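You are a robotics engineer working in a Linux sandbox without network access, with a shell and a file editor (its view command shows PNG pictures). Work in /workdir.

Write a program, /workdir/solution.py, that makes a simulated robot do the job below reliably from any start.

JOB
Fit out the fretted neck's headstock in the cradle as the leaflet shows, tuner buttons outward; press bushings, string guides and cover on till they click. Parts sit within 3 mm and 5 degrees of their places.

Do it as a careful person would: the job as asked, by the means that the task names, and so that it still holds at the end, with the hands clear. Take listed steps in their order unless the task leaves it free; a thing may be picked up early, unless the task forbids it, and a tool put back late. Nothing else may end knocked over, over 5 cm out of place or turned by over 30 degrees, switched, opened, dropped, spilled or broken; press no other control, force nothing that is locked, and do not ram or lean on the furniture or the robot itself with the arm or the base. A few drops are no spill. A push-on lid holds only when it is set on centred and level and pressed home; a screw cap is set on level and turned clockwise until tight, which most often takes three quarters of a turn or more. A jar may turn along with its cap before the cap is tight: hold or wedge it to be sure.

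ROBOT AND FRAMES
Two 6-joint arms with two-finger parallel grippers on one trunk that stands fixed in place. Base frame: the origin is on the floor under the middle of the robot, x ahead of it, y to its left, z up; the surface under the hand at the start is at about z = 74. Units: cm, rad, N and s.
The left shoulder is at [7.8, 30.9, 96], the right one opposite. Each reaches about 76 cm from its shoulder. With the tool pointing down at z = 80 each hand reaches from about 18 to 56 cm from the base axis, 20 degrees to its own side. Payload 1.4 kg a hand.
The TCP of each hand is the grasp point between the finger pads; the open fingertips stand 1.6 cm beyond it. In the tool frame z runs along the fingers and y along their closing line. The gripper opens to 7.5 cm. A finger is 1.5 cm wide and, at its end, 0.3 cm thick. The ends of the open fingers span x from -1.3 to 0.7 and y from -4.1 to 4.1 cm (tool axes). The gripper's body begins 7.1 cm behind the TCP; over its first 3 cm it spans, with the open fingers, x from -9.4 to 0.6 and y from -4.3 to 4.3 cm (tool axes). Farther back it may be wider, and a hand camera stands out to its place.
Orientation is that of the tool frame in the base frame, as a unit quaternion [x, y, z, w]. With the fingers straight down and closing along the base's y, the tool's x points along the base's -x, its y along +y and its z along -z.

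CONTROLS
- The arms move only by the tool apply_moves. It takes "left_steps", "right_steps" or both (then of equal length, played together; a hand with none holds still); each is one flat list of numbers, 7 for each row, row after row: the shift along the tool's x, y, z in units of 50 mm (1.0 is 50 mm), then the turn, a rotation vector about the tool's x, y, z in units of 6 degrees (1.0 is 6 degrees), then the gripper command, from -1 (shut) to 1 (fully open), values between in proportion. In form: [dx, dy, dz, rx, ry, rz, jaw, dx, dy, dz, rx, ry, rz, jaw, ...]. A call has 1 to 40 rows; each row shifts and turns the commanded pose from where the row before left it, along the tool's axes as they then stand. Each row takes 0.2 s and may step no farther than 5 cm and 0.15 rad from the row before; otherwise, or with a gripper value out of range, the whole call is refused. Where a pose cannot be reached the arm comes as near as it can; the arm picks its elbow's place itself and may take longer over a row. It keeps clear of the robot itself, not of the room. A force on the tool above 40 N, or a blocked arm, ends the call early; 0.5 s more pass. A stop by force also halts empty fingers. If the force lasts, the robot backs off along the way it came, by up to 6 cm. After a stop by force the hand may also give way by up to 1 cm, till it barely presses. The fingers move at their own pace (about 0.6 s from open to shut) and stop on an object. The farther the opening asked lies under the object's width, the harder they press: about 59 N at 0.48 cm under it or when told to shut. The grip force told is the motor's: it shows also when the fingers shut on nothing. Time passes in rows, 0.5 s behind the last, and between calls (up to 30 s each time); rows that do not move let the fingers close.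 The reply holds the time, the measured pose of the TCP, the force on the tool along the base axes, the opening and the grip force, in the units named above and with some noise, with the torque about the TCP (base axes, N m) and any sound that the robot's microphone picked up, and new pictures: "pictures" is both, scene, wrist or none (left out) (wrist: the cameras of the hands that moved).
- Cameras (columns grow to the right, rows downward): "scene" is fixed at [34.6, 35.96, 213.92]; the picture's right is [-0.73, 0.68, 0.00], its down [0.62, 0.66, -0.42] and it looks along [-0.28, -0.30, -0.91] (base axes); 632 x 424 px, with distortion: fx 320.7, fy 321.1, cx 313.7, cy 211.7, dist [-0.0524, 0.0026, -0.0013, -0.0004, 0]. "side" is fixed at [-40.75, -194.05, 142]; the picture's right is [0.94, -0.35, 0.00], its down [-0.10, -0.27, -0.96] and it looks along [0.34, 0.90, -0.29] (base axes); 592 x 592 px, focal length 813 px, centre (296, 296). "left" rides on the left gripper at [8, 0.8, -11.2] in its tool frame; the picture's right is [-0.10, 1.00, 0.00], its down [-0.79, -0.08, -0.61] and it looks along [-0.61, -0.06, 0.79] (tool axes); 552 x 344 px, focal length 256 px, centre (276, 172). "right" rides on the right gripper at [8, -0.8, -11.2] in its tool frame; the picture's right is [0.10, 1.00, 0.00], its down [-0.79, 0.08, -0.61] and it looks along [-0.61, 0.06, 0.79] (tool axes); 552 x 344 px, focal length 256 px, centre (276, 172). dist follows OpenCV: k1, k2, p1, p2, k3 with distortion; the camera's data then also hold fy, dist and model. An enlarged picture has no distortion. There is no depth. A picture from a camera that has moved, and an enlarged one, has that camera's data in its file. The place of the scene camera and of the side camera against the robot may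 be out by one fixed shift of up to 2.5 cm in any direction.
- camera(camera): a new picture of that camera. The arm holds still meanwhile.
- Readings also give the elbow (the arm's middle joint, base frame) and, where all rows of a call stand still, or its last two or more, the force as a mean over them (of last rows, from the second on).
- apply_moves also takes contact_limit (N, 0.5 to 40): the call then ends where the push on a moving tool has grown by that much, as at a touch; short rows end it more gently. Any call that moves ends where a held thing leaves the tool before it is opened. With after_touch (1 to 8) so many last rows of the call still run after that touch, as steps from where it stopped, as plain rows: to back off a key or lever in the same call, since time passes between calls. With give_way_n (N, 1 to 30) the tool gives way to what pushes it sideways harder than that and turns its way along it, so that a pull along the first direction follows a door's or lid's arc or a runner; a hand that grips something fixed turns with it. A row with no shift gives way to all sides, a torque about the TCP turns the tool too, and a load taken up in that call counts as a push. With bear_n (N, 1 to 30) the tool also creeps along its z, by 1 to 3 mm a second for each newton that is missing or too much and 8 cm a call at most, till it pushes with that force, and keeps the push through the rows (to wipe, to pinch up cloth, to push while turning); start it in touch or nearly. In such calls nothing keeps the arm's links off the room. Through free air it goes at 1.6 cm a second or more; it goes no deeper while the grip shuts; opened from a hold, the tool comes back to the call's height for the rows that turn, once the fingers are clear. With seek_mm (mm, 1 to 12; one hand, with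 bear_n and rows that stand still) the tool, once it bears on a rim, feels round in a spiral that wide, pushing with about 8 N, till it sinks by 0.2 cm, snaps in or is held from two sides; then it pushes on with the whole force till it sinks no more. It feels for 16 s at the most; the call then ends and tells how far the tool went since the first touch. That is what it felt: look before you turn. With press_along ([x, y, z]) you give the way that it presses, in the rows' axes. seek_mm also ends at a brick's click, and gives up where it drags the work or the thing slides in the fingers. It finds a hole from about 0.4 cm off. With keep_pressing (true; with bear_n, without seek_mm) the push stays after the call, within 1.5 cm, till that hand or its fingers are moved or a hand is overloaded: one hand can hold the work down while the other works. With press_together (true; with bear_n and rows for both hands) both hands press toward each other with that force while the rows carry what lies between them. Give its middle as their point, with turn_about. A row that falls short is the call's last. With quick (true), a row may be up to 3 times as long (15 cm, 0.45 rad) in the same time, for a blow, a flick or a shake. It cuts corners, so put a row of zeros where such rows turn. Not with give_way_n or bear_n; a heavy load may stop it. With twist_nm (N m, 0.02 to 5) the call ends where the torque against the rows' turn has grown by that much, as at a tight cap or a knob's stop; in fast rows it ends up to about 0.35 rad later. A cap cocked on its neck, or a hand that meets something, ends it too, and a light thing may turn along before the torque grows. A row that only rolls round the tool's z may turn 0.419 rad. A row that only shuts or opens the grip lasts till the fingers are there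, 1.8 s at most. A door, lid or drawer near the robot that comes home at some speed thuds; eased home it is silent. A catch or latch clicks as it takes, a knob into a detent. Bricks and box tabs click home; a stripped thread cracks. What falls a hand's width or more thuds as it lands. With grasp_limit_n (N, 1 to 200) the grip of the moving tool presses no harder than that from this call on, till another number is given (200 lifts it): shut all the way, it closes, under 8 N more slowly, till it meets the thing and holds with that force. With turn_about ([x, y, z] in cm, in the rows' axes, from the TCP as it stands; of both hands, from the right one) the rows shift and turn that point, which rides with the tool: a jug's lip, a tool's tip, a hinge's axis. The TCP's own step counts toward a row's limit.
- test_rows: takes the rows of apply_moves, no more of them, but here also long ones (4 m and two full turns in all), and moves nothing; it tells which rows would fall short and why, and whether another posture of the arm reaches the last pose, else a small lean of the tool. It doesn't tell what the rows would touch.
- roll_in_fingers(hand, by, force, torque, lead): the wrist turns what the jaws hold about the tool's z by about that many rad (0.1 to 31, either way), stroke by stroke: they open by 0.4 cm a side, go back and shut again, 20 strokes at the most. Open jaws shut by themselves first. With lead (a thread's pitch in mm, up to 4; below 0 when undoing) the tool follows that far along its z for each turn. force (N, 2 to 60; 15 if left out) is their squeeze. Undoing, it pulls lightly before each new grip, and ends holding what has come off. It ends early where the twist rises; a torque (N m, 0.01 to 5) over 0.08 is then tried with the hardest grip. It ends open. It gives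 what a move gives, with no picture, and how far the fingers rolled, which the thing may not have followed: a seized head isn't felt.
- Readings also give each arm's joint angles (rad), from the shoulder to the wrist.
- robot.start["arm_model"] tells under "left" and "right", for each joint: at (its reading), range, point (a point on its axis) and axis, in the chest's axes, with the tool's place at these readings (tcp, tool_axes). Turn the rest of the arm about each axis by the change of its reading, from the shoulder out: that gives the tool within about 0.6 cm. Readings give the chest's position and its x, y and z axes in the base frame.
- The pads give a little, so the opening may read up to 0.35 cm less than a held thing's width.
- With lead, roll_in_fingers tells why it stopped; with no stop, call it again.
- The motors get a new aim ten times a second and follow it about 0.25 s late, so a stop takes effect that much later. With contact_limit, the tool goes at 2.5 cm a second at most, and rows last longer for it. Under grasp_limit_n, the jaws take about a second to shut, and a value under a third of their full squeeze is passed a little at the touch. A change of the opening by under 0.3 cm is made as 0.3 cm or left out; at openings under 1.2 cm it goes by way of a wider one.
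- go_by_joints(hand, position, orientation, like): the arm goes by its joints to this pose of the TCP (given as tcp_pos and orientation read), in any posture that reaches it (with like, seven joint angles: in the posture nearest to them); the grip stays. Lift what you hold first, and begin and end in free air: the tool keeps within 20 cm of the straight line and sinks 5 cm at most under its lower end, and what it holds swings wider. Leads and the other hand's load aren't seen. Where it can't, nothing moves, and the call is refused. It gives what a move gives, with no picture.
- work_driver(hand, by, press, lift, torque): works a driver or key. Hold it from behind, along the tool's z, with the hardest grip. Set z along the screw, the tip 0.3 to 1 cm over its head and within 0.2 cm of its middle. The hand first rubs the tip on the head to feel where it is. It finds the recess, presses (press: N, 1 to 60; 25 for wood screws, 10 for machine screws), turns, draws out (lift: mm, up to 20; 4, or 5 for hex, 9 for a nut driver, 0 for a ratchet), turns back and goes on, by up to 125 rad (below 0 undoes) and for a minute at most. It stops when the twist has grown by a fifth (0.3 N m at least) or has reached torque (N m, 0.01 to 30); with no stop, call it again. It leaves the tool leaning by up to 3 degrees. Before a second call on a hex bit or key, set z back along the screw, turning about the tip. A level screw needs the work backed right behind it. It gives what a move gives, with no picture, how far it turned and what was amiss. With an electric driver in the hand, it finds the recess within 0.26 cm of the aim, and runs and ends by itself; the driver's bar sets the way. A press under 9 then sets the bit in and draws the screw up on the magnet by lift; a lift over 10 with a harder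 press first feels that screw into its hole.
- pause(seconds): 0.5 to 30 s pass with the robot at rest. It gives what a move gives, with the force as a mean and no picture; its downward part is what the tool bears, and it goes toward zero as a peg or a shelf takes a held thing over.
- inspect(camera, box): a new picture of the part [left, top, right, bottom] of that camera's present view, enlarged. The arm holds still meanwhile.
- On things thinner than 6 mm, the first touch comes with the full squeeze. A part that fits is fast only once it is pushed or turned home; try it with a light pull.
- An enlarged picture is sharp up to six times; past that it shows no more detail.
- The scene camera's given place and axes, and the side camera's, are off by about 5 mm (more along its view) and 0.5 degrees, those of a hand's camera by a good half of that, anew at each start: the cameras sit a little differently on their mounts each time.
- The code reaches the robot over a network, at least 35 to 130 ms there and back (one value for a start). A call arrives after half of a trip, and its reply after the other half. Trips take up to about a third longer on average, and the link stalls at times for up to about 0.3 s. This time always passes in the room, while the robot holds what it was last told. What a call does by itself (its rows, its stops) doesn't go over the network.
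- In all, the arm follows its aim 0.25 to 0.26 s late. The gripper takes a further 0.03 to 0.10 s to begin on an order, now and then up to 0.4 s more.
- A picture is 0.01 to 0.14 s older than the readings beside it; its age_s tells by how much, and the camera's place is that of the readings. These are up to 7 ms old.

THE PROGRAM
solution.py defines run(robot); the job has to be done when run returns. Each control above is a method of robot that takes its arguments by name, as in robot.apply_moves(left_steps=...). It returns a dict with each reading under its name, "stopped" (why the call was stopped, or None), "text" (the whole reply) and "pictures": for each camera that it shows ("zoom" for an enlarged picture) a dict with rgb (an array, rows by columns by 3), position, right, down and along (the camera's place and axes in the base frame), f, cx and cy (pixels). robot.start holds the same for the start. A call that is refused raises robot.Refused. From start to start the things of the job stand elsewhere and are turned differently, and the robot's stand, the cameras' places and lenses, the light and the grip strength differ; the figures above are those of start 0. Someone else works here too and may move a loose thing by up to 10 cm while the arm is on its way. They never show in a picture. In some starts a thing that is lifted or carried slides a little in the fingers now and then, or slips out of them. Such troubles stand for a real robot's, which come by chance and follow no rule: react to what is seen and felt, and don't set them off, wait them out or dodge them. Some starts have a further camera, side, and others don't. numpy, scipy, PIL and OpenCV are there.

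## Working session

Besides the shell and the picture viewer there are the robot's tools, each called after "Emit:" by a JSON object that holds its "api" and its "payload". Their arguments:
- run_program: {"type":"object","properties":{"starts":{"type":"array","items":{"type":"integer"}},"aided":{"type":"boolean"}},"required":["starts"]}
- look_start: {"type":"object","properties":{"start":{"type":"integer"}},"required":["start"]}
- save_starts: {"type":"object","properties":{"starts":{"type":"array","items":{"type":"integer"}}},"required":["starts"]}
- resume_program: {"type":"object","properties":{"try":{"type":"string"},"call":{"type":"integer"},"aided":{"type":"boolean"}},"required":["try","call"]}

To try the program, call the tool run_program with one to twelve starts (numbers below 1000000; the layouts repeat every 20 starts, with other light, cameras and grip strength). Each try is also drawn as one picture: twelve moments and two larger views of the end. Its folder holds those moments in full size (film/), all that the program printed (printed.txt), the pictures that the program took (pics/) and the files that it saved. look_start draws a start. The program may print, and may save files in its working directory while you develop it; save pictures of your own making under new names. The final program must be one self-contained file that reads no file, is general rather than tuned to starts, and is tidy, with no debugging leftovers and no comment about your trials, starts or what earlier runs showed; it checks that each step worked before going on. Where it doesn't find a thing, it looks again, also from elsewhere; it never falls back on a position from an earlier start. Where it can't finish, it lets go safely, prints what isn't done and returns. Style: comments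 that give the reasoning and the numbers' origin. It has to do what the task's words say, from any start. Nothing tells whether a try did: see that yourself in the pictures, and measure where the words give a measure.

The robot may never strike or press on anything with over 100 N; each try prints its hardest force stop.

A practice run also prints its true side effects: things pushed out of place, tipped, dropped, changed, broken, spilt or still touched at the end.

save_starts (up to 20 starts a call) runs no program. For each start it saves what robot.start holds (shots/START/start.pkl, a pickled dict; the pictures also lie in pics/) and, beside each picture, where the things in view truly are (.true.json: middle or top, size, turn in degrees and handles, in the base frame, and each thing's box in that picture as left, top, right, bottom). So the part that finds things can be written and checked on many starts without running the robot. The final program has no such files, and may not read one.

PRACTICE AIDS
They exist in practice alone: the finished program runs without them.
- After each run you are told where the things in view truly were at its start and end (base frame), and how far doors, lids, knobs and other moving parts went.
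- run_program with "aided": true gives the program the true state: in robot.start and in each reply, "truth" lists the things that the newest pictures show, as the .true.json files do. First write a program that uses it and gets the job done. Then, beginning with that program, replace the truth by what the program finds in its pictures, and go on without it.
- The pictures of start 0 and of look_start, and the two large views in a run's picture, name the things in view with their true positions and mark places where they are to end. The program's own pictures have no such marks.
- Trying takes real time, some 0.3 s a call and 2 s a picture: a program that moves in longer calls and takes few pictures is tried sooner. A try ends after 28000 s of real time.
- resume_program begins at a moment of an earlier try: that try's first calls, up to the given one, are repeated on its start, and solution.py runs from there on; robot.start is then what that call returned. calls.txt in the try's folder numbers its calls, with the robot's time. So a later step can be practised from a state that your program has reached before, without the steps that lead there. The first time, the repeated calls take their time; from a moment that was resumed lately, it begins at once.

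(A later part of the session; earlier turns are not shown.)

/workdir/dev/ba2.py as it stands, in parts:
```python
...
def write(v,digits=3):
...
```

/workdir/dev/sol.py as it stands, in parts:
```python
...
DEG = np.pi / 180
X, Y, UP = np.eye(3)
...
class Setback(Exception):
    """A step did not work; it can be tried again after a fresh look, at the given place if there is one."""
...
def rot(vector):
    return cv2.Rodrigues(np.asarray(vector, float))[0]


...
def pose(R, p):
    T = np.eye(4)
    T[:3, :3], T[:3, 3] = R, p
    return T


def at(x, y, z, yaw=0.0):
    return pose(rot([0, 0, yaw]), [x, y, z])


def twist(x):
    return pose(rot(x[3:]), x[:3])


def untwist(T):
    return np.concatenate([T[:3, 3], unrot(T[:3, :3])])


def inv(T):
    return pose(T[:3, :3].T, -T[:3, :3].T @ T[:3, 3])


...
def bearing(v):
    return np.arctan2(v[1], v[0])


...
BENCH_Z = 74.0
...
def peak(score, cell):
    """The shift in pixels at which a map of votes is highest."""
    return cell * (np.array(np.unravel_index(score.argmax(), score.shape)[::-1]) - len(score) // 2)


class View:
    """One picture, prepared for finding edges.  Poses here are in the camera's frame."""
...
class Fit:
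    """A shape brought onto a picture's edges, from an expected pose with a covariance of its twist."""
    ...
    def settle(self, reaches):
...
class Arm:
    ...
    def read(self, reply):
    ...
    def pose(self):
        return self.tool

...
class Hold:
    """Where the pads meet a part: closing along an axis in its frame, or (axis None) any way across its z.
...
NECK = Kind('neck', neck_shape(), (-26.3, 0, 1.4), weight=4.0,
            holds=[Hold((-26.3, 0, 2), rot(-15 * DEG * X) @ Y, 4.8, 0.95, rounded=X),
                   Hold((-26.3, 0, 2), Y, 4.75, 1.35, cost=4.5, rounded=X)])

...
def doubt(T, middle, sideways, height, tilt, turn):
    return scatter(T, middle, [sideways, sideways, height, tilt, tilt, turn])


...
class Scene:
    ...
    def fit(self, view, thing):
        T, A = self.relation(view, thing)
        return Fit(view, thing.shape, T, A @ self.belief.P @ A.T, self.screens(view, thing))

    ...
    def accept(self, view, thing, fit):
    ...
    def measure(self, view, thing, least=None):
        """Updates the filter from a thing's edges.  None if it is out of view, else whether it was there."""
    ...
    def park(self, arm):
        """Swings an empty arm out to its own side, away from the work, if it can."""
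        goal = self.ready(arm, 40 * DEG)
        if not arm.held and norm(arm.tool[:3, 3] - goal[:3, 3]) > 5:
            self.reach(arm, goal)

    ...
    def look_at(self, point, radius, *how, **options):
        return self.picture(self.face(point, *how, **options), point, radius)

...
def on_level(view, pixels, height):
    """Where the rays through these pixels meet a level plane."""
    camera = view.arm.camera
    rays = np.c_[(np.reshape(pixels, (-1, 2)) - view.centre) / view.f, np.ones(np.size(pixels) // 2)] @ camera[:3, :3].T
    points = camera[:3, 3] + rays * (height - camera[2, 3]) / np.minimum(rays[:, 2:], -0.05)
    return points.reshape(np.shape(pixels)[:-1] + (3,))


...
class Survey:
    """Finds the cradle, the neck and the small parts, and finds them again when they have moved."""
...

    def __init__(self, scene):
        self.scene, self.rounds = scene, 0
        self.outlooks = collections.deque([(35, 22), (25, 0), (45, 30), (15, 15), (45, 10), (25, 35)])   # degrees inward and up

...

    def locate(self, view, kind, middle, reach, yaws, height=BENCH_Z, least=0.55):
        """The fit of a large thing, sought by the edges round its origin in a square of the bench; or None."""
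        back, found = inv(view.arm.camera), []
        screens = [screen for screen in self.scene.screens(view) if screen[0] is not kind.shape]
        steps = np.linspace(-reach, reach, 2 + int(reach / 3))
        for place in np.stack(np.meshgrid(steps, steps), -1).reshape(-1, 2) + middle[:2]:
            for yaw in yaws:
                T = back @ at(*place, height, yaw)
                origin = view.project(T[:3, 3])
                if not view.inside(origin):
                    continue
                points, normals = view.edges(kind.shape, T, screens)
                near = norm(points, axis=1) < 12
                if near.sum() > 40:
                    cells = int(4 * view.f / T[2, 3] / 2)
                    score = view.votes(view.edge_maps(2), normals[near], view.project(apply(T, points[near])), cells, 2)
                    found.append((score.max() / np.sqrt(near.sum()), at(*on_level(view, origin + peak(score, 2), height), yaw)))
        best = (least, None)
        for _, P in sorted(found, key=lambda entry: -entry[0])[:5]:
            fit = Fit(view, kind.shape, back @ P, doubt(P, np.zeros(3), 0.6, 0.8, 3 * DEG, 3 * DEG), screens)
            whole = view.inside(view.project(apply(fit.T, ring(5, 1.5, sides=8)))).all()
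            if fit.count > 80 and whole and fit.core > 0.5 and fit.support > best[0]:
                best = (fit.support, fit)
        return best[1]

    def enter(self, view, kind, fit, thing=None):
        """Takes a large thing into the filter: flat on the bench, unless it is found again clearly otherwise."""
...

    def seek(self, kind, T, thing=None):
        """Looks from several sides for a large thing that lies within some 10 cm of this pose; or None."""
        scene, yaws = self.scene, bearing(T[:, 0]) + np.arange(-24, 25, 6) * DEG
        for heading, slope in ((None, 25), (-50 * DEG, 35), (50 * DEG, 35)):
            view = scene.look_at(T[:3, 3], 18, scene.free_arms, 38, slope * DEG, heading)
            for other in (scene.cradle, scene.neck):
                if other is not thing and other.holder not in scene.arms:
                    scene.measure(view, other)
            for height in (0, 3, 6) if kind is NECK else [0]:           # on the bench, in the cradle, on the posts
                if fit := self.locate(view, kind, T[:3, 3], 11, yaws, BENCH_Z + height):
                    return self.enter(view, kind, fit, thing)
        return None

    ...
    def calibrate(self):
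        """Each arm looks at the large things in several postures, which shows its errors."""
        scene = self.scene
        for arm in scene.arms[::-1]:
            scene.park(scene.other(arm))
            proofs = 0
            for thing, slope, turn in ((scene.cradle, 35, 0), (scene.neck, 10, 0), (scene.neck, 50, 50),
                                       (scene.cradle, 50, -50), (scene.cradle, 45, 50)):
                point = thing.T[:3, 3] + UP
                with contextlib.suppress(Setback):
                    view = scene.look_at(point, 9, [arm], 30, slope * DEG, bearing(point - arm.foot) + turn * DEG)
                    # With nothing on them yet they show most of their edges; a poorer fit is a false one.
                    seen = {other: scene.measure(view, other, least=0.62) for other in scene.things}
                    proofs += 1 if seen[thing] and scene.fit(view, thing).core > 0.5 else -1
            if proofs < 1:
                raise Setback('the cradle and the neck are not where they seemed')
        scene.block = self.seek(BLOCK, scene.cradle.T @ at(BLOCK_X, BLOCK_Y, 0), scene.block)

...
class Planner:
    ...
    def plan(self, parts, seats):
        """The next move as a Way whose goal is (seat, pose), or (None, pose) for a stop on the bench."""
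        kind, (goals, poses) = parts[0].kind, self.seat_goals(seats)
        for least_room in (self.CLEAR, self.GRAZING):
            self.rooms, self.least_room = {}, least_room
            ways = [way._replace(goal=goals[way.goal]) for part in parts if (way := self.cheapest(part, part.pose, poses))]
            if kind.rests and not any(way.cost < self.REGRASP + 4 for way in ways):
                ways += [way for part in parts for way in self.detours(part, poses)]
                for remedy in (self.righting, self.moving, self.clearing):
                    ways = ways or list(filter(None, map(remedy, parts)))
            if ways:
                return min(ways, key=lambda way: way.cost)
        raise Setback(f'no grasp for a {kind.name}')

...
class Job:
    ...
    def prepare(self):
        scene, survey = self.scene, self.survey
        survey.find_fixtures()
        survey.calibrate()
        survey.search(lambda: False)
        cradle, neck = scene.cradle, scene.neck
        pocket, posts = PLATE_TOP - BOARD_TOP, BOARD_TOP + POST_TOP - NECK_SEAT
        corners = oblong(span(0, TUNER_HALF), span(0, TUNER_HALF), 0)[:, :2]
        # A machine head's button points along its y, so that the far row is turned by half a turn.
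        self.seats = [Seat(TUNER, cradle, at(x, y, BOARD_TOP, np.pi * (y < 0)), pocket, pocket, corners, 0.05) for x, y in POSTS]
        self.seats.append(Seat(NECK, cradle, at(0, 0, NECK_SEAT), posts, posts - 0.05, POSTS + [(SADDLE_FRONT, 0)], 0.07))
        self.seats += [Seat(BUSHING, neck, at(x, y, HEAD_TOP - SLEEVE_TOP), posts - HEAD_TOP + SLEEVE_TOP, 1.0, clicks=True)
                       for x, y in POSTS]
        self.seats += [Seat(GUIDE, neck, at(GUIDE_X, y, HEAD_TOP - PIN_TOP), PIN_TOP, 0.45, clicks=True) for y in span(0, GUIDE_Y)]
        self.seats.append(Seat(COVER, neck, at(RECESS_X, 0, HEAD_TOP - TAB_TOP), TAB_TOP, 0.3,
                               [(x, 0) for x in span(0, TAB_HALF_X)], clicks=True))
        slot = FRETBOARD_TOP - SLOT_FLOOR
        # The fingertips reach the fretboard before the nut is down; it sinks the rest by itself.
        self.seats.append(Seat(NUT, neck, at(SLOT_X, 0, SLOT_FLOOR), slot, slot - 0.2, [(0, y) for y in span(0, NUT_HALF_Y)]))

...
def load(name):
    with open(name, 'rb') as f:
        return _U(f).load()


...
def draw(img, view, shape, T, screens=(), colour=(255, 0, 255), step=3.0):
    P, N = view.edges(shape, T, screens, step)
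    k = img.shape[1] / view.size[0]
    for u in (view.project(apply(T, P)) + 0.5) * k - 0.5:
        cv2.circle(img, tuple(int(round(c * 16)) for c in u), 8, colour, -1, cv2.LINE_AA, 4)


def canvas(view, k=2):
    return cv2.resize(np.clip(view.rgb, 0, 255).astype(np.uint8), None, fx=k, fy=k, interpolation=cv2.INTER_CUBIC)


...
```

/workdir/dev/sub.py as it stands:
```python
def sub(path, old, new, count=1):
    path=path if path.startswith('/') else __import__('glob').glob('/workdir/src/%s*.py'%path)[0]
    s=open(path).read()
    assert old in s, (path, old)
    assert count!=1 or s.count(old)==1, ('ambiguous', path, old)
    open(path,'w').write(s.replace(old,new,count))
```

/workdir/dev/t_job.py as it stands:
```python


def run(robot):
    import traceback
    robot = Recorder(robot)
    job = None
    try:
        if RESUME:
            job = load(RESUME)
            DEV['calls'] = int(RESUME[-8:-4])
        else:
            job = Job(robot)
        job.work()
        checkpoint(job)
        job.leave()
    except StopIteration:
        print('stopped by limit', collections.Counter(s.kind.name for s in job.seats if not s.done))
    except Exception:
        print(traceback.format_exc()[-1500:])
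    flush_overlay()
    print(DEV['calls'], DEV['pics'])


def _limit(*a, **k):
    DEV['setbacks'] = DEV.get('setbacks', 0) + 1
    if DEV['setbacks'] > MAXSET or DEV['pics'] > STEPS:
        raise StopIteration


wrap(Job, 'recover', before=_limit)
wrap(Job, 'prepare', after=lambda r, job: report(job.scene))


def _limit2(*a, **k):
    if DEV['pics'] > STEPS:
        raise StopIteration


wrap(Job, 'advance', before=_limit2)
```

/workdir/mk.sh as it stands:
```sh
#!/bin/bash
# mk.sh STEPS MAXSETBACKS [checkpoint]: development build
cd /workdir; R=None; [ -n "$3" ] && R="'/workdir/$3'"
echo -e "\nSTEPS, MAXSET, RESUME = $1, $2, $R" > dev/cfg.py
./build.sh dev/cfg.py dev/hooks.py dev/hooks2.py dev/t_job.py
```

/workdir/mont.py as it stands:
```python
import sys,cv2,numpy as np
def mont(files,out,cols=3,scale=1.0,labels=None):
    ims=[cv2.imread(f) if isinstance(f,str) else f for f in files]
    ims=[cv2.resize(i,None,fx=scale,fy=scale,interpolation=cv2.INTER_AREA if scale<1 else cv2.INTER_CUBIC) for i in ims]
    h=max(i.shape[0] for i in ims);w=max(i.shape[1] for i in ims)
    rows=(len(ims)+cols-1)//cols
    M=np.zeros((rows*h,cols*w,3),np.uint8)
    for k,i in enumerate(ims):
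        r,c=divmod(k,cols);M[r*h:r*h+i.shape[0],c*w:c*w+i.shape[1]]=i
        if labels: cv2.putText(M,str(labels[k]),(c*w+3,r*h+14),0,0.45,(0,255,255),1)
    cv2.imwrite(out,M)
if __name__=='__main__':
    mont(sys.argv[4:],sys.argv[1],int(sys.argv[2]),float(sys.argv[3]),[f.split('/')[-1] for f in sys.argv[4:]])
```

```bash
cd /workdir && python3 mont.py /tmp/m.jpg 4 0.42 runs/029_start2004/ov/{005,006,007,008,009,010,011,016,017,018,019,020,021,022,038,039}.jpg; cat src/3_vision.py | sed -n 1,400p | grep -n "class Fit" -A95
```

```text
164:class Fit:
165-    """A shape brought onto a picture's edges, from an expected pose with a covariance of its twist."""
166-
167-    def __init__(self, view, shape, expected, covariance, screens=()):
168-        self.view, self.shape, self.screens = view, shape, screens
169-        self.expected, self.covariance = expected, covariance
170-        self.T, self.support, self.core, self.count, self.surprise = expected, 0.0, 0.0, 0, 0.0
171-        points, normals = view.edges(shape, expected, screens)
172-        if len(points) < 12:
173-            return
174-        self.slack = self.model_error(points)
175-        self.covariance = covariance + self.slack
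176-        J = view.motion(expected, points)[1]
177-        spread = np.sqrt(np.einsum('nij,jk,nik->n', J, self.covariance, J).mean())
178-        reaches = [2.5, 2, 1.5, 1.2, 1.2]
179-        if spread > 2.5:
180-            cell = int(np.clip(spread / 7, 2, 6))
181-            self.T = self.sweep(points, normals, J, spread, cell)
182-            reaches = [2 * cell, 1.5 * cell, 1.5 * cell, cell + 1, 3] + reaches
183-        self.settle(reaches)
184-
185-    def model_error(self, points):
186-        """Covariance for what no number of edge points averages out: shading, blur, size errors.
187-
188-        A third of a pixel plus 0.1 mm sideways; turn and distance follow from that over the extent."""
189-        middle = points.mean(0)
190-        extent = max(np.sqrt(((points - middle) ** 2).sum(1).mean()), 0.3)
191-        eye = inv(self.expected)[:3, 3]
192-        distance = norm(middle - eye)
193-        blur = 0.01 + 0.3 * distance / self.view.f
194-        A = adjoint(pose(swing(UP, middle - eye), middle))
195-        self.ray = A[:, 2]
196-        sigma = np.array([0.7, 0.7, distance / extent, 1.5 / extent, 1.5 / extent, 1 / extent]) * blur
197-        return (A * sigma ** 2) @ A.T
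198-
199-    def sweep(self, points, normals, J, spread, cell):
200-        """Best shift of the whole outline, tried for the likeliest changes of its form."""
201-        values, vectors = np.linalg.eigh(self.covariance)
202-        root = vectors * np.sqrt(np.maximum(values, 0))
203-        mean = J.mean(0) @ root
204-        _, sizes, modes = np.linalg.svd(((J @ root) - mean).reshape(-1, 6) / np.sqrt(len(J)), full_matrices=False)
205-        grids = [np.linspace(-2.2, 2.2, 2 * n + 1) if n else [0.0]
206-                 for n in np.minimum((1.2 * sizes[:3] / cell).astype(int), [4, 2, 1])]
207-        cells = int(min(3 * spread, 100) / cell) + 1
208-        shifts = np.stack(np.meshgrid(*[np.arange(-cells, cells + 1) * cell] * 2), -1)
209-        stiffness = np.linalg.inv(mean @ mean.T + cell ** 2 * np.eye(2))
210-        odds = np.einsum('...i,ij,...j', shifts, stiffness, shifts)
211-        best = (-np.inf, None)
212-        for amounts in np.stack(np.meshgrid(*grids), -1).reshape(-1, 3):
213-            moved = (J @ root - mean) @ (amounts @ modes[:3])
214-            pixels = self.view.project(apply(self.expected, points)) + moved
215-            score = self.view.votes(self.view.edge_maps(cell), normals, pixels, cells, cell) / len(points)
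216-            score -= 0.004 * (odds + amounts @ amounts)
217-            if score.max() > best[0]:
218-                best = (score.max(), moved + shifts.reshape(-1, 2)[score.argmax()])
219-        goal, T = self.view.project(apply(self.expected, points)) + best[1], self.expected
220-        for _ in range(3):
221-            pixels, J = self.view.motion(T, points)
222-            J = J.reshape(-1, 6)
223-            T = self.step(T, J.T @ J * 0.1, J.T @ (goal - pixels).ravel() * 0.1)
224-        return T
225-
226-    def step(self, T, information, pull):
227-        x = untwist(inv(self.expected) @ T)
228-        gain = np.linalg.solve(np.eye(6) + self.covariance @ information, self.covariance)
229-        return self.expected @ twist(gain @ (pull + information @ x))
230-
231-    def settle(self, reaches):
232-        for i, reach in enumerate(reaches):
233-            if i in (0, len(reaches) - 4):
234-                points, normals = self.view.edges(self.shape, self.T, self.screens)
235-                if len(points) < 12:
236-                    return
237-            pixels, J = self.view.motion(self.T, points)
238-            offset, clear = self.view.search(pixels, normals, reach)
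239-            J = np.einsum('ni,nij->nj', normals, J)
240-            weight = clear / (1 + (offset / (0.7 * reach)) ** 2) ** 2
241-            self.information, self.pull = J.T @ (J * weight[:, None]), J.T @ (weight * offset)
242-            if i < len(reaches) - 1:
243-                self.T = self.step(self.T, self.information, self.pull)
244-        self.pixels, self.match = np.clip(pixels, 0, self.view.size - 1), clear * np.exp(-0.5 * (offset / 1.1) ** 2)
245-        self.count, self.support = len(points), self.match.mean()
246-        # Long straight edges match anywhere along them: only the edges round a large thing's origin prove it.
247-        near = norm(points[:, :2], axis=1) < 6
248-        self.core = self.match[near].sum() / max(near.sum(), 30)
249-        x = untwist(inv(self.expected) @ self.T)
250-        self.surprise = np.sqrt(x @ np.linalg.solve(self.covariance, x))
251-
```

View /tmp/m.jpg

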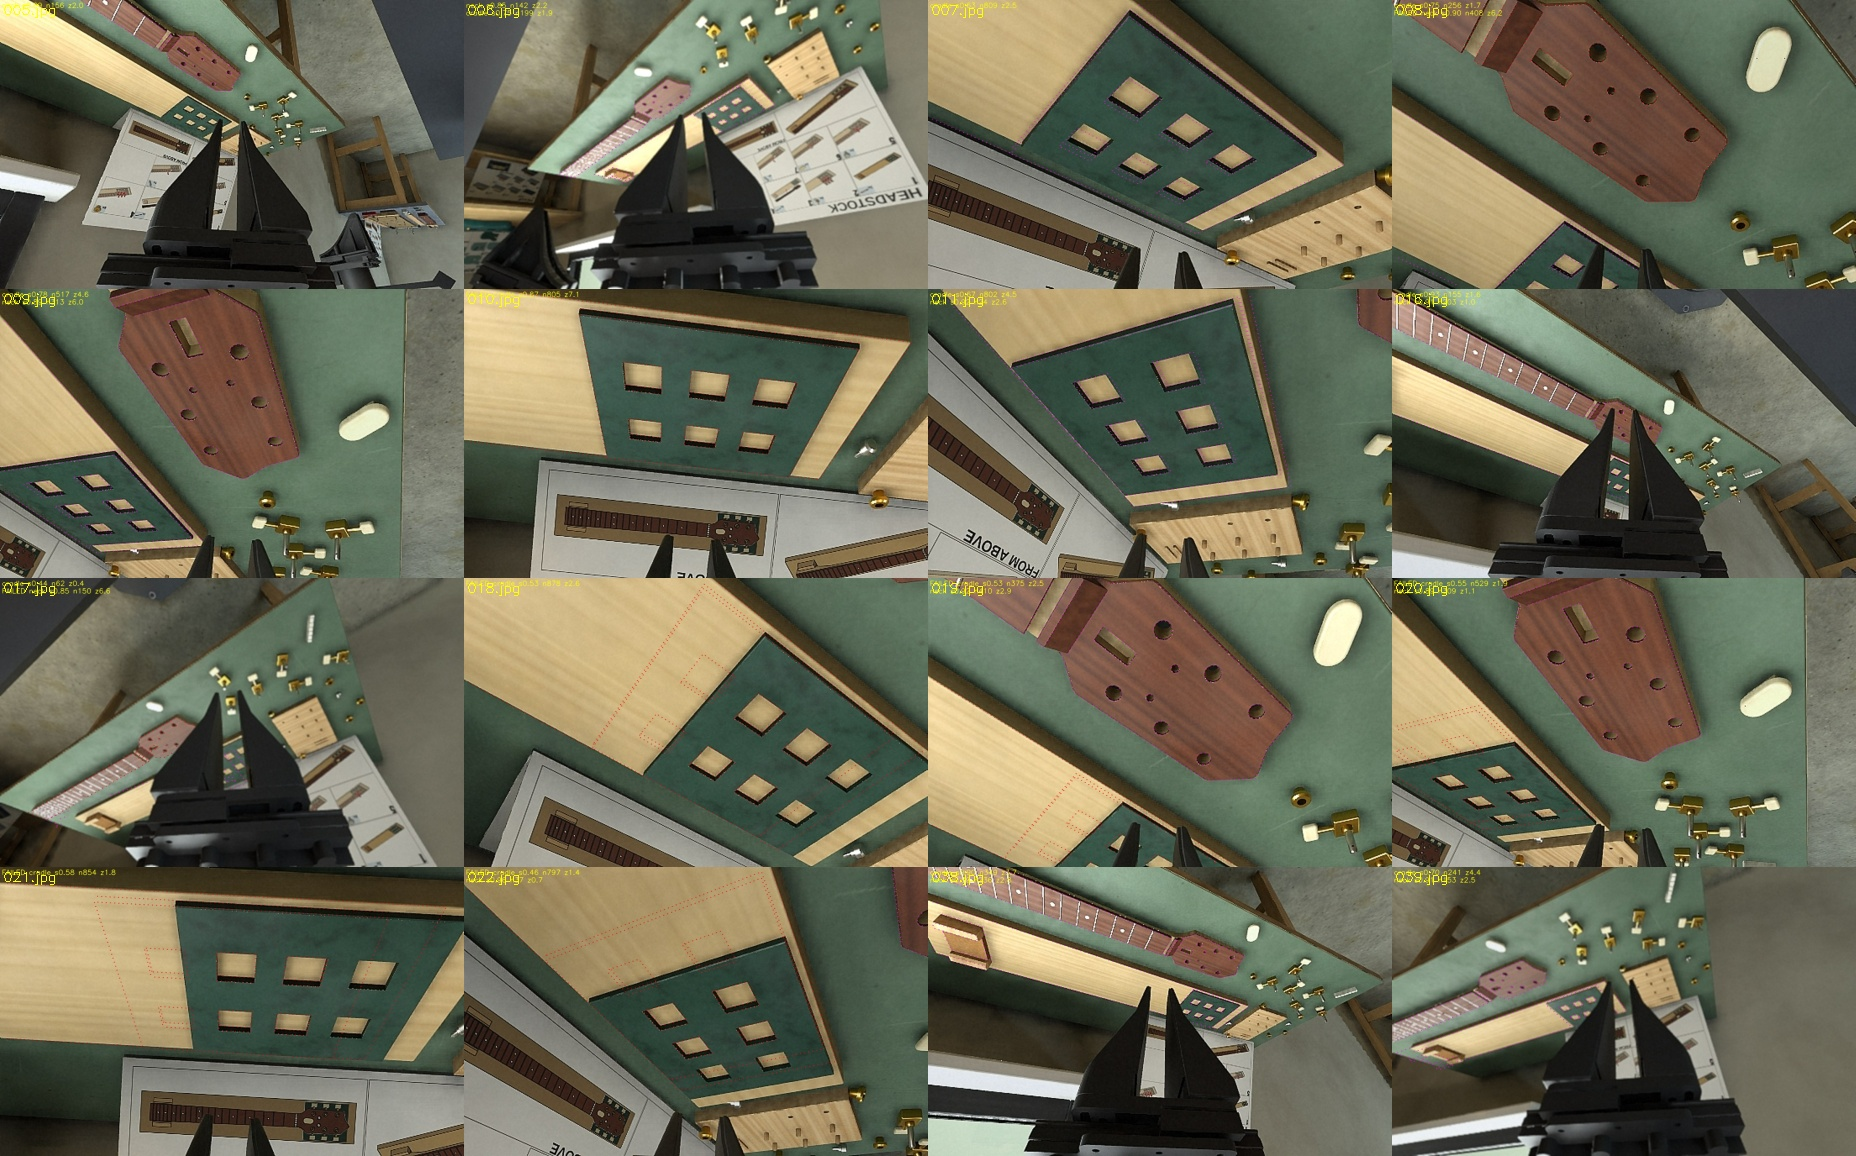

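```bash
cd /workdir/dev && cat > /tmp/x.py <<'E'
from data import *
import sol, glob, re
from sol import *
np.set_printoptions(precision=2, suppress=True, linewidth=170)
rows=[]
for f in sorted(glob.glob('/workdir/runs/029_start*')+glob.glob('/workdir/runs/026_start*')):
    out=[]
    for i in range(7,17):
        d=load(f+'/snap/%03d.pkl'%i); S=d['scene']; v=View(d['picture']); v.arm=d['arm']
        if v.f<300 or S.block or not S.cradle or not S.neck: continue
        for t in (S.cradle,S.neck):
            a=S.fit(v,t)
            if a.count<150: continue
            best=a
            for k in range(2):
                W=v.arm.camera@best.T
                b=Fit(v,t.shape,best.T,doubt(W,np.zeros(3),0.3,0.5,2*DEG,2*DEG),a.screens)
                if b.support>best.support: best=b
            rows.append((a.support,best.support,a.surprise))
            if best.support>a.support+0.05 or a.support<0.68: out.append('%d%s %.2f>%.2f z%.1f'%(i,t.kind.name[0],a.support,best.support,a.surprise))
            if a.support>0.62 and a.surprise<6: S.accept(v,t,a)
    print(f[-14:],' | '.join(out))
r=np.array(rows); print(len(r),np.percentile(r[:,0],[1,5,25,50]),np.percentile(r[:,1],[1,5,25,50]),np.percentile(r[:,2],[50,90,99]))
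E
time python3 - < /tmp/x.py
```

```text
/026_start1001 7c 0.43>0.87 z5.7 | 8c 0.40>0.83 z5.3 | 9c 0.58>0.86 z5.7 | 10c 0.42>0.88 z4.6 | 11c 0.46>0.87 z3.4 | 13n 0.51>0.59 z5.1 | 14c 0.75>0.87 z6.3 | 16c 0.49>0.89 z5.5
/026_start1002 
/026_start1003 
/026_start1004 
/026_start1008 
/026_start1009 
s/026_start134 
s/026_start140 
s/026_start146 
s/026_start147 8c 0.81>0.95 z1.8
s/026_start152 
s/026_start154 
/029_start2001 
/029_start2002 
/029_start2004 7c 0.63>0.63 z2.5 | 8c 0.75>0.90 z1.7 | 9c 0.78>0.90 z4.6 | 11c 0.67>0.84 z4.5
/029_start2005 
/029_start2006 
/029_start2007 
/029_start2010 
/029_start2011 
/029_start2013 
/029_start2016 
/029_start2018 
/029_start2019 
317 [0.46 0.78 0.84 0.88] [0.76 0.81 0.85 0.88] [1.3  2.4  8.63]
real	0m30.628s
user	0m36.439s
sys	0m0.140s
```

```bash
cd /workdir/dev && cat > /tmp/x.py <<'E'
from data import *
import sol, glob, re
from sol import *
np.set_printoptions(precision=2, suppress=True, linewidth=170)
f='/workdir/runs/029_start2004'
for i in (5,6,7):
    d=load(f+'/snap/%03d.pkl'%i); S=d['scene']; v=View(d['picture']); v.arm=d['arm']
    print(i, v.arm.side, [ (t.kind.name,t.pose[:3,3].round(1), round(bearing(t.pose[:,0])/DEG,1)) for t in S.things])
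t=S.cradle
a=S.fit(v,t); print(a.support,a.core,a.surprise, np.sqrt(np.diag(a.covariance))*[1,1,1,57,57,57])
rng=np.random.default_rng(0); res=[]
for k in range(12):
    T=a.T@twist(rng.normal(size=6)*[.1,.1,.5,3*DEG,3*DEG,1*DEG])
    b=Fit(v,t.shape,T,doubt(v.arm.camera@T,np.zeros(3),0.3,0.5,2*DEG,2*DEG),a.screens); res.append(b)
    print('%.2f'%b.support, untwist(inv(a.T)@b.T)*[1,1,1,57,57,57], untwist(inv(a.expected)@b.T)*[1,1,1,57,57,57])
img=canvas(v,2); draw(img,v,t.shape,a.T,a.screens,(255,0,0),3); cv2.imwrite('/tmp/a.png',img[...,::-1])
E
time python3 - < /tmp/x.py; cd ..; python3 mont.py /tmp/m.jpg 2 0.8 /tmp/a.png runs/029_start2004/ov/006.jpg
```

```text
5 right []
6 left [('neck', array([43.3, -8.6, 74. ]), np.float64(86.3))]
7 right [('cradle', array([58. ,  1.6, 74. ]), np.float64(89.3)), ('neck', array([43.2, -7. , 74. ]), np.float64(89.5))]
0.6280589122567847 0.42777613731473174 2.5107205151394894 [1.05 0.84 1.03 1.31 1.33 2.17]
0.86 [ 0.62 -0.24 -0.69  1.99 -2.28  1.66] [ 0.62 -0.4   0.26  0.86 -0.98 -1.24]
0.86 [ 0.62 -0.24 -0.69  1.99 -2.28  1.66] [ 0.62 -0.4   0.26  0.86 -0.98 -1.24]
0.86 [ 0.62 -0.24 -0.69  1.99 -2.28  1.65] [ 0.62 -0.4   0.26  0.86 -0.98 -1.24]
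0.86 [ 0.62 -0.24 -0.69  2.   -2.28  1.66] [ 0.62 -0.4   0.26  0.87 -0.98 -1.24]
0.86 [ 0.62 -0.24 -0.69  1.98 -2.28  1.66] [ 0.62 -0.4   0.26  0.85 -0.98 -1.24]
0.86 [ 0.61 -0.24 -0.68  2.   -2.27  1.65] [ 0.62 -0.4   0.27  0.87 -0.97 -1.25]
0.87 [ 0.61 -0.24 -0.68  2.   -2.27  1.66] [ 0.62 -0.4   0.27  0.87 -0.97 -1.24]
0.86 [ 0.62 -0.24 -0.68  1.99 -2.27  1.65] [ 0.62 -0.4   0.27  0.86 -0.97 -1.25]
0.87 [ 0.62 -0.24 -0.69  1.98 -2.26  1.65] [ 0.62 -0.4   0.26  0.85 -0.96 -1.25]
0.86 [ 0.62 -0.24 -0.69  1.99 -2.28  1.66] [ 0.62 -0.4   0.26  0.86 -0.98 -1.24]
0.86 [ 0.62 -0.24 -0.69  1.99 -2.27  1.65] [ 0.62 -0.4   0.26  0.86 -0.97 -1.25]
0.64 [ 0.15 -0.05 -0.16  0.53 -0.54  0.36] [ 0.17 -0.18  0.79 -0.58  0.78 -2.54]
real	0m1.186s
user	0m1.620s
sys	0m0.028s
```

View /tmp/m.jpg

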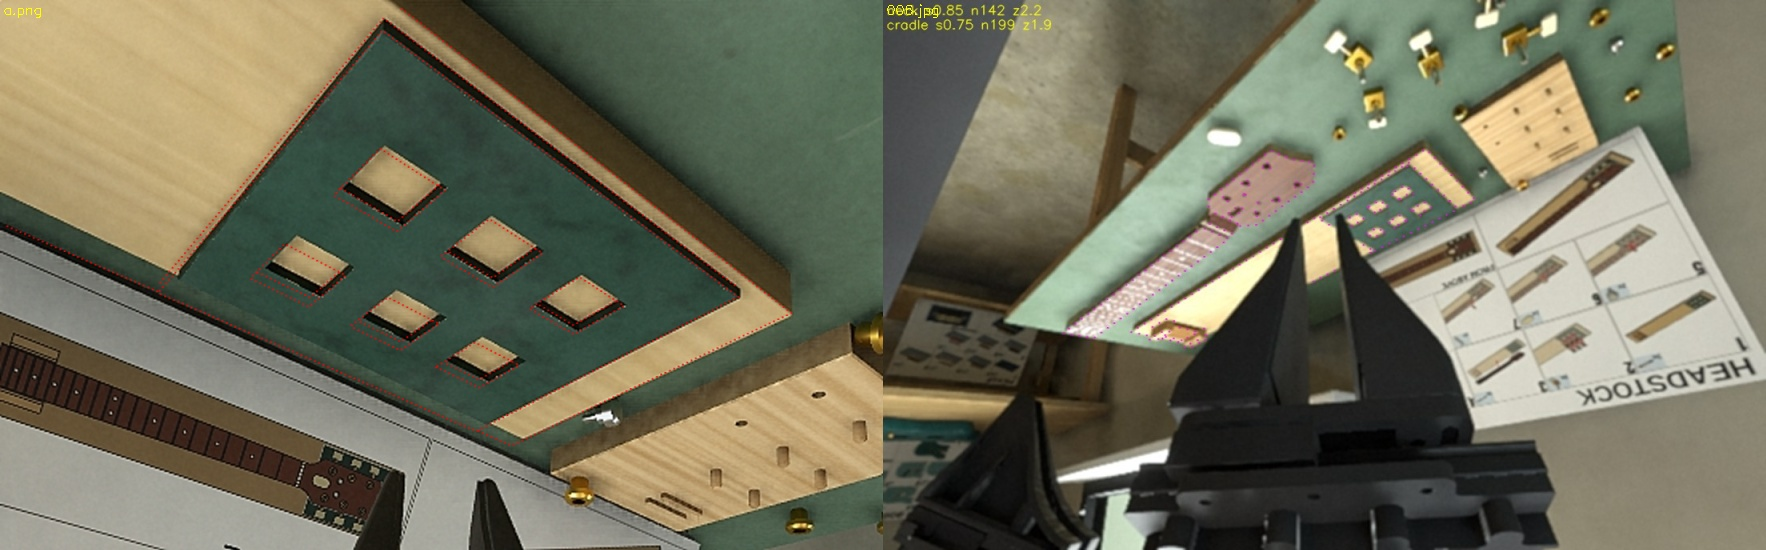

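```bash
cd /workdir/dev && cp -r ../src ../bak/src_run029 && cat > /tmp/p.py <<'E'
from sub import sub
sub('3','''    def step(self, T, information, pull):''','''    def shake(self):
        """Begins anew from poses close by, in case one edge of a step has been taken for the other."""
        starts = [self.T @ twist(np.r_[0, 0, 0, turn * DEG * axis]) for axis in np.eye(3) for turn in (-3, 3)]
        loose = np.diag(np.r_[0.3, 0.3, 0.5, [2 * DEG] * 3] ** 2)
        fits = [self] + [Fit(self.view, self.shape, T, loose, self.screens) for T in starts]
        self.T = max(fits, key=lambda fit: fit.support).T
        self.settle(self.REACHES)

    def step(self, T, information, pull):''')
sub('3','''        reaches = [2.5, 2, 1.5, 1.2, 1.2]
''','''        reaches = self.REACHES
''')
sub('3','''with a covariance of its twist."""

    def __init__(self, view, shape, expected''','''with a covariance of its twist."""

    REACHES = [2.5, 2, 1.5, 1.2, 1.2]                 # how far an edge is sought in each round, in pixels

    def __init__(self, view, shape, expected''')
sub('7','''
    def __init__(self, scene):
        self.scene, self.rounds''','''    # Height and roll at which a fallen neck may lie: on the bench, against the board, on it, on one row of posts, on both.
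    LANDINGS = [(0, 0), (1.6, -23), (3, 0), (4.5, -20), (6, 0)]

    def __init__(self, scene):
        self.scene, self.rounds''')
sub('7','''yaws, height=BENCH_Z, least=0.55):''','''yaws, landing=(0, 0), least=0.55):''')
sub('7','''        back, found = inv(view.arm.camera), []
        screens = [screen''','''        back, found = inv(view.arm.camera), []
        height, roll = BENCH_Z + landing[0], pose(rot(landing[1] * DEG * X), 0)
        screens = [screen''')
sub('7','''                T = back @ at(*place, height, yaw)
''','''                T = back @ at(*place, height, yaw) @ roll
''')
sub('7','''                    found.append((score.max() / np.sqrt(near.sum()), at(*on_level(view, origin + peak(score, 2), height), yaw)))
''','''                    P = at(*on_level(view, origin + peak(score, 2), height), yaw) @ roll
                    found.append((score.max() / np.sqrt(near.sum()), P))
''')
s=open('../src/7_survey.py').read()
a=s.index('    def seek(self'); b=s.index('        scene.block = self.seek(')
s=s[:a]+'''    def proves(self, view, thing):
        """Measures a large thing with little on it.  That shows some 85 % of its edges; a much poorer fit is a false one."""
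        fit = self.scene.fit(view, thing)
        if 0 < fit.support < 0.78:
            fit.shake()
        there = fit.support > 0.62 and fit.core > 0.5 and fit.surprise < 6
        if there:
            self.scene.accept(view, thing, fit)
        return there

    def seek(self, kind, T, thing=None):
        """Looks from several sides for a large thing that lies within some 10 cm of this pose; or None."""
        scene, yaws = self.scene, bearing(T[:, 0]) + np.arange(-24, 25, 6) * DEG
        # A picture shows less before its point than behind it, so one look goes nearer to the robot.
        for nearer, heading, slope in ((0, None, 25), (8, None, 10), (0, -50 * DEG, 35), (0, 50 * DEG, 35)):
            view = scene.look_at(np.r_[T[:2, 3], BENCH_Z] - nearer * X, 18, scene.free_arms, 38, slope * DEG, heading)
            for other in (scene.cradle, scene.neck):
                if other is not thing and other.holder not in scene.arms:
                    scene.measure(view, other)
            fits = [self.locate(view, kind, T[:3, 3], 11, yaws, landing) for landing in (self.LANDINGS if kind is NECK else [(0, 0)])]
            if any(fits):
                return self.enter(view, kind, max(filter(None, fits), key=lambda fit: fit.support + fit.core), thing)
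        return None

    def follow_up(self, thing):
        """Makes sure that a large loose thing is where it was, or else finds it again."""
        scene = self.scene

        def seen(slope, heading=None):
            view = scene.look_at(np.r_[thing.pose[:2, 3], BENCH_Z + 1], 11, scene.free_arms, 32, slope * DEG, heading)
            scene.measure(view, scene.cradle)
            return self.proves(view, thing)
        if not (seen(25) or self.seek(thing.kind, thing.pose, thing) and any([seen(45, -50 * DEG), seen(45, 50 * DEG)])):
            raise Setback(f'the {thing.kind.name} is not to be found')

    def calibrate(self):
        """Each arm looks at the large things in several postures, which shows its errors."""
        scene = self.scene
        for arm in scene.arms[::-1]:
            scene.park(scene.other(arm))
            proofs = 0
            for thing, slope, turn in ((scene.cradle, 35, 0), (scene.neck, 10, 0), (scene.neck, 50, 50),
                                       (scene.cradle, 50, -50), (scene.cradle, 45, 50)):
                point = thing.T[:3, 3] + UP
                with contextlib.suppress(Setback):
                    view = scene.look_at(point, 9, [arm], 30, slope * DEG, bearing(point - arm.foot) + turn * DEG)
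                    proofs += 1 if self.proves(view, thing) else -1
                    scene.measure(view, scene.cradle if thing is scene.neck else scene.neck, least=0.68)
            if proofs < 1:
                raise Setback('the cradle and the neck are not where they seemed')
'''+s[b:]
open('../src/7_survey.py','w').write(s)
sub('8','''                for remedy in (self.righting, self.moving, self.clearing):
                    ways = ways or list(filter(None, map(remedy, parts)))
''','''            for remedy in (self.righting, self.moving, self.clearing) if kind.rests else [self.moving]:
                ways = ways or list(filter(None, map(remedy, parts)))
''')
sub('5','''                   Hold((-26.3, 0, 2), Y, 4.75, 1.35, cost=4.5, rounded=X)])''','''                   Hold((-26.3, 0, 2), Y, 4.75, 1.35, cost=4.5, rounded=X),
                   Hold((-26.3, 0, 2), rot(15 * DEG * X) @ Y, 4.8, 0.95, cost=9.0, rounded=X)])''')
sub('9b','''        cradle, neck = scene.cradle, scene.neck
''','''        cradle, neck, scene.berth = scene.cradle, scene.neck, scene.neck.pose
''')
E
python3 - < /tmp/p.py; grep -n "def pose" -A6 ../src/1_maths.py; cd .. && ./mk.sh 600 12 && cd dev && cat > /tmp/x.py <<'E'
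from data import *
import sol, time
from sol import *
np.set_printoptions(precision=2, suppress=True, linewidth=170)
J=load('/workdir/runs/029_start2001/ck/0689.pkl')
w=J.planner.plan(J.loose(NECK),[s for s in J.seats if s.kind is NECK])
d=load('/workdir/runs/029_start2004/snap/007.pkl'); S=d['scene']; v=View(d['picture']); v.arm=d['arm']
f=S.fit(v,S.cradle); print(f.support); f.shake(); print(f.support,f.core,f.surprise)
for s,pics in ((2005,(173,174)),(2001,(188,189,204,205,207)),(2004,(205,207)),(2016,(163,164,165)),(2007,(168,169,201,202)),(2013,range(163,167))):
    for i in pics:
        d=load('/workdir/runs/029_start%d/snap/%03d.pkl'%(s,i)); S=d['scene']; v=View(d['picture']); v.arm=d['arm']
        U=Survey(S); T=S.neck.pose; t0=time.time()
        S.measure(v,S.cradle)
        fits=[U.locate(v,NECK,T[:3,3],11,bearing(T[:,0])+np.arange(-24,25,6)*DEG,l) for l in U.LANDINGS]
        def tx(f):
            if not f: return '-'
            W=v.arm.camera@f.T
            return '%.2f/%.2f %s r%.0f'%(f.support,f.core,W[:3,3].round(1),np.arcsin(W[2,1])/DEG)
        print(s,i,' | '.join(map(tx,fits)),'%.0fs'%(time.time()-t0))
E
python3 - < /tmp/x.py
```

```text
48:def pose(R, p):
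49-    T = np.eye(4)
50-    T[:3, :3], T[:3, 3] = R, p
51-    return T
52-
53-
54-def at(x, y, z, yaw=0.0):
built
[c0 p0 cpu0] PLAN neck [ 49.8 -23.   76.8] right cost 8.4 hold 1 yaw -268 pitch 0 open 5.8 STOPOVER [44.8 -0.2 74. ]
0.6280589122567847
0.8646722339181581 0.9271638854756622 1.279647656790512
2005 173 0.59/0.61 [46.6 -3.2 74.1] r-3 | 0.55/0.55 [44.8 -0.8 76.6] r-15 | 0.80/0.88 [42.7  1.3 79.5] r-2 | 0.72/0.77 [43.   1.1 79.1] r-4 | 0.83/0.92 [42.4  1.5 79.9] r-0 2s
2005 174 - | - | - | - | 0.81/0.81 [42.4  1.6 79.9] r-0 4s
2001 188 - | - | - | - | - 2s
2001 189 - | - | - | - | - 2s
2001 204 - | - | - | - | - 2s
2001 205 - | - | - | - | - 2s
2001 207 - | 0.88/0.93 [49.4  3.3 75.6] r-23 | - | 0.61/0.59 [48.6  3.9 76.6] r-19 | - 3s
2004 205 - | - | - | - | - 2s
2004 207 - | - | - | - | - 2s
2016 163 - | - | - | - | - 2s
2016 164 - | - | - | - | - 2s
2016 165 - | - | - | - | - 2s
2007 168 - | - | - | - | - 2s
2007 169 - | - | - | - | - 2s
2007 201 - | - | - | - | - 2s
2007 202 - | - | - | - | 0.61/0.61 [ 30.4 -16.4  77.7] r-0 3s
2013 163 - | - | - | - | - 2s
2013 164 - | - | - | - | - 2s
2013 165 - | - | - | - | - 3s
2013 166 - | - | - | - | - 0s
```

```bash
cd /workdir/dev && cat > /tmp/p.py <<'E'
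from sub import sub
s=open('../src/7_survey.py').read()
a=s.index("            view = scene.look_at(np.r_[T[:2, 3], BENCH_Z] - nearer"); b=s.index("            for other in (scene.cradle, scene.neck):\n                if other is not thing")
s=s[:a]+'''            try:
                view = scene.look_at(np.r_[T[:2, 3], BENCH_Z] - nearer * X, 18, scene.free_arms, 38, slope * DEG, heading)
            except Setback:
                continue
'''+s[b:]
open('../src/7_survey.py','w').write(s)
E
python3 - < /tmp/p.py; cd ..; grep -B7 "machine head is not where" runs/029_start2010/log.txt runs/029_start2011/log.txt -h | cut -c1-200; python3 mont.py /tmp/m.jpg 3 0.5 runs/029_start2010/ov/{052,146}.jpg runs/029_start2011/ov/155.jpg
```

```text
[c117 p51 cpu19] nut [43.326  3.815 73.998] yaw 7.0 tilt 0.4 sd [0.132 0.185 0.031 0.745 0.661 0.58 ]
[c117 p51 cpu19] string guide [30.038  1.78  74.586] yaw 128.8 tilt 89.7 sd [0.049 0.159 0.134 1.805 1.275 0.   ]
[c117 p51 cpu19] left zero [-1.063  0.279 -0.114 -0.891 -0.835 -0.71 ] mount [-0.125  0.065  0.081 -0.505  0.123  0.18 ]
[c117 p51 cpu19] right zero [ 0.388 -0.62   0.089 -3.373 -0.373  4.494] mount [ 0.071  0.089  0.643 -0.023  0.004  0.137]
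[c117 p51 cpu19] CHECKPOINT 117 time None
[c117 p51 cpu19] PLAN machine head [34.8 13.8 74.8] left cost 0.5 hold 0 yaw 300 pitch 20 open 1.6 seat [3.8 2.4 2. ]
[c118 p51 cpu19]   grip left 1.60 -> 1.58
[c121 p52 cpu20] SETBACK the machine head is not where it was [34.82  13.797 74.795]
--
[c389 p143 cpu38] CHECKPOINT 389 time None
[c389 p143 cpu38] PLAN machine head [31.4 31.  74.8] left cost 1.5 hold 0 yaw 60 pitch 30 open 1.6 seat [ 0.  -2.4  2. ]
[c390 p143 cpu38]   grip left 1.60 -> 1.56
[c393 p144 cpu39]   confirm [31.39 31.06 74.8 ] in tool [3.31 0.64 7.21] TRUTH machine head [30.9, 31.3, 75.9] yaw 0.0 tilt 0
[c396 p144 cpu39]     move left [31.32 30.48 79.87] lean30 miss [0.05 0.03 0.05] in 3
[c397 p145 cpu39]   confirm [31.39 31.05 74.81] in tool [2.07 0.22 4.67] TRUTH machine head [30.9, 31.3, 75.9] yaw 0.0 tilt 0
[c398 p145 cpu39]     move left [31.32 30.47 77.91] lean30 miss [-0.27  0.06 -0.07] in 1
[c399 p146 cpu39] SETBACK the machine head is not where it was [31.389 31.051 74.81 ]
--
[c381 p151 cpu40]   grip left 1.60 -> 1.54
[c384 p152 cpu41]   confirm [19.96  5.61 74.8 ] in tool [-0.74 -0.17  7.67] TRUTH machine head [21.8, 5.1, 75.9] yaw -112.0 tilt 0
[c385 p152 cpu41]     move left [19.69  5.81 79.8 ] lean5 miss [-0.04  0.08  0.  ] in 1
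[c386 p153 cpu41]   confirm [19.96  5.61 74.81] in tool [-0.69 -0.42  4.95] TRUTH machine head [21.8, 5.1, 75.9] yaw -112.0 tilt 0
[c387 p153 cpu41]     move left [19.68  5.81 77.84] lean5 miss [0.02 0.11 0.15] in 1
[c388 p154 cpu41]   confirm [19.96  5.61 74.81] in tool [-0.51 -0.41  3.1 ] TRUTH machine head [21.8, 5.1, 75.9] yaw -112.0 tilt 0
[c393 p154 cpu41]     creep [ 0.   3.5  0.  -8.3 -1.5  1.5] got [ 0.3  2.6 -0.6 -5.9 -2.8  0.1] tcp [ 0.034 -0.121 -0.082] in 5 left [ 0.   0.4  0.  -1.4  1.6  0.1]
[c394 p155 cpu41] SETBACK the machine head is not where it was [19.961  5.615 74.807]
```

View /tmp/m.jpg

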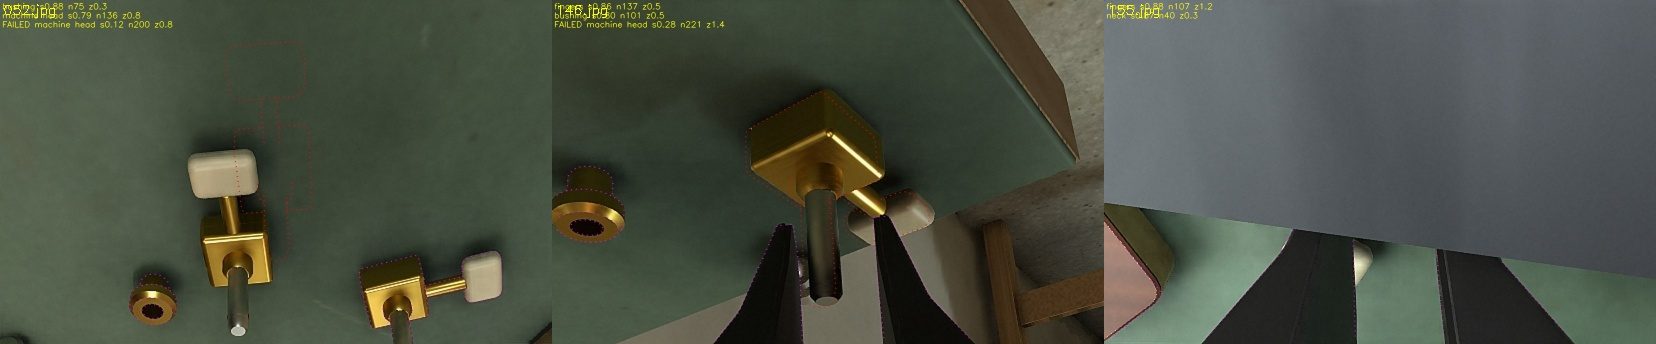

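```bash
cd /workdir && ./mk.sh 450 6 && (cd dev && timeout 500 python3 mock.py 1 2>&1 | tail -2)
```

```text
built
All parts are fitted.
[c916 p358 cpu71] END 1 robot time 1002
```

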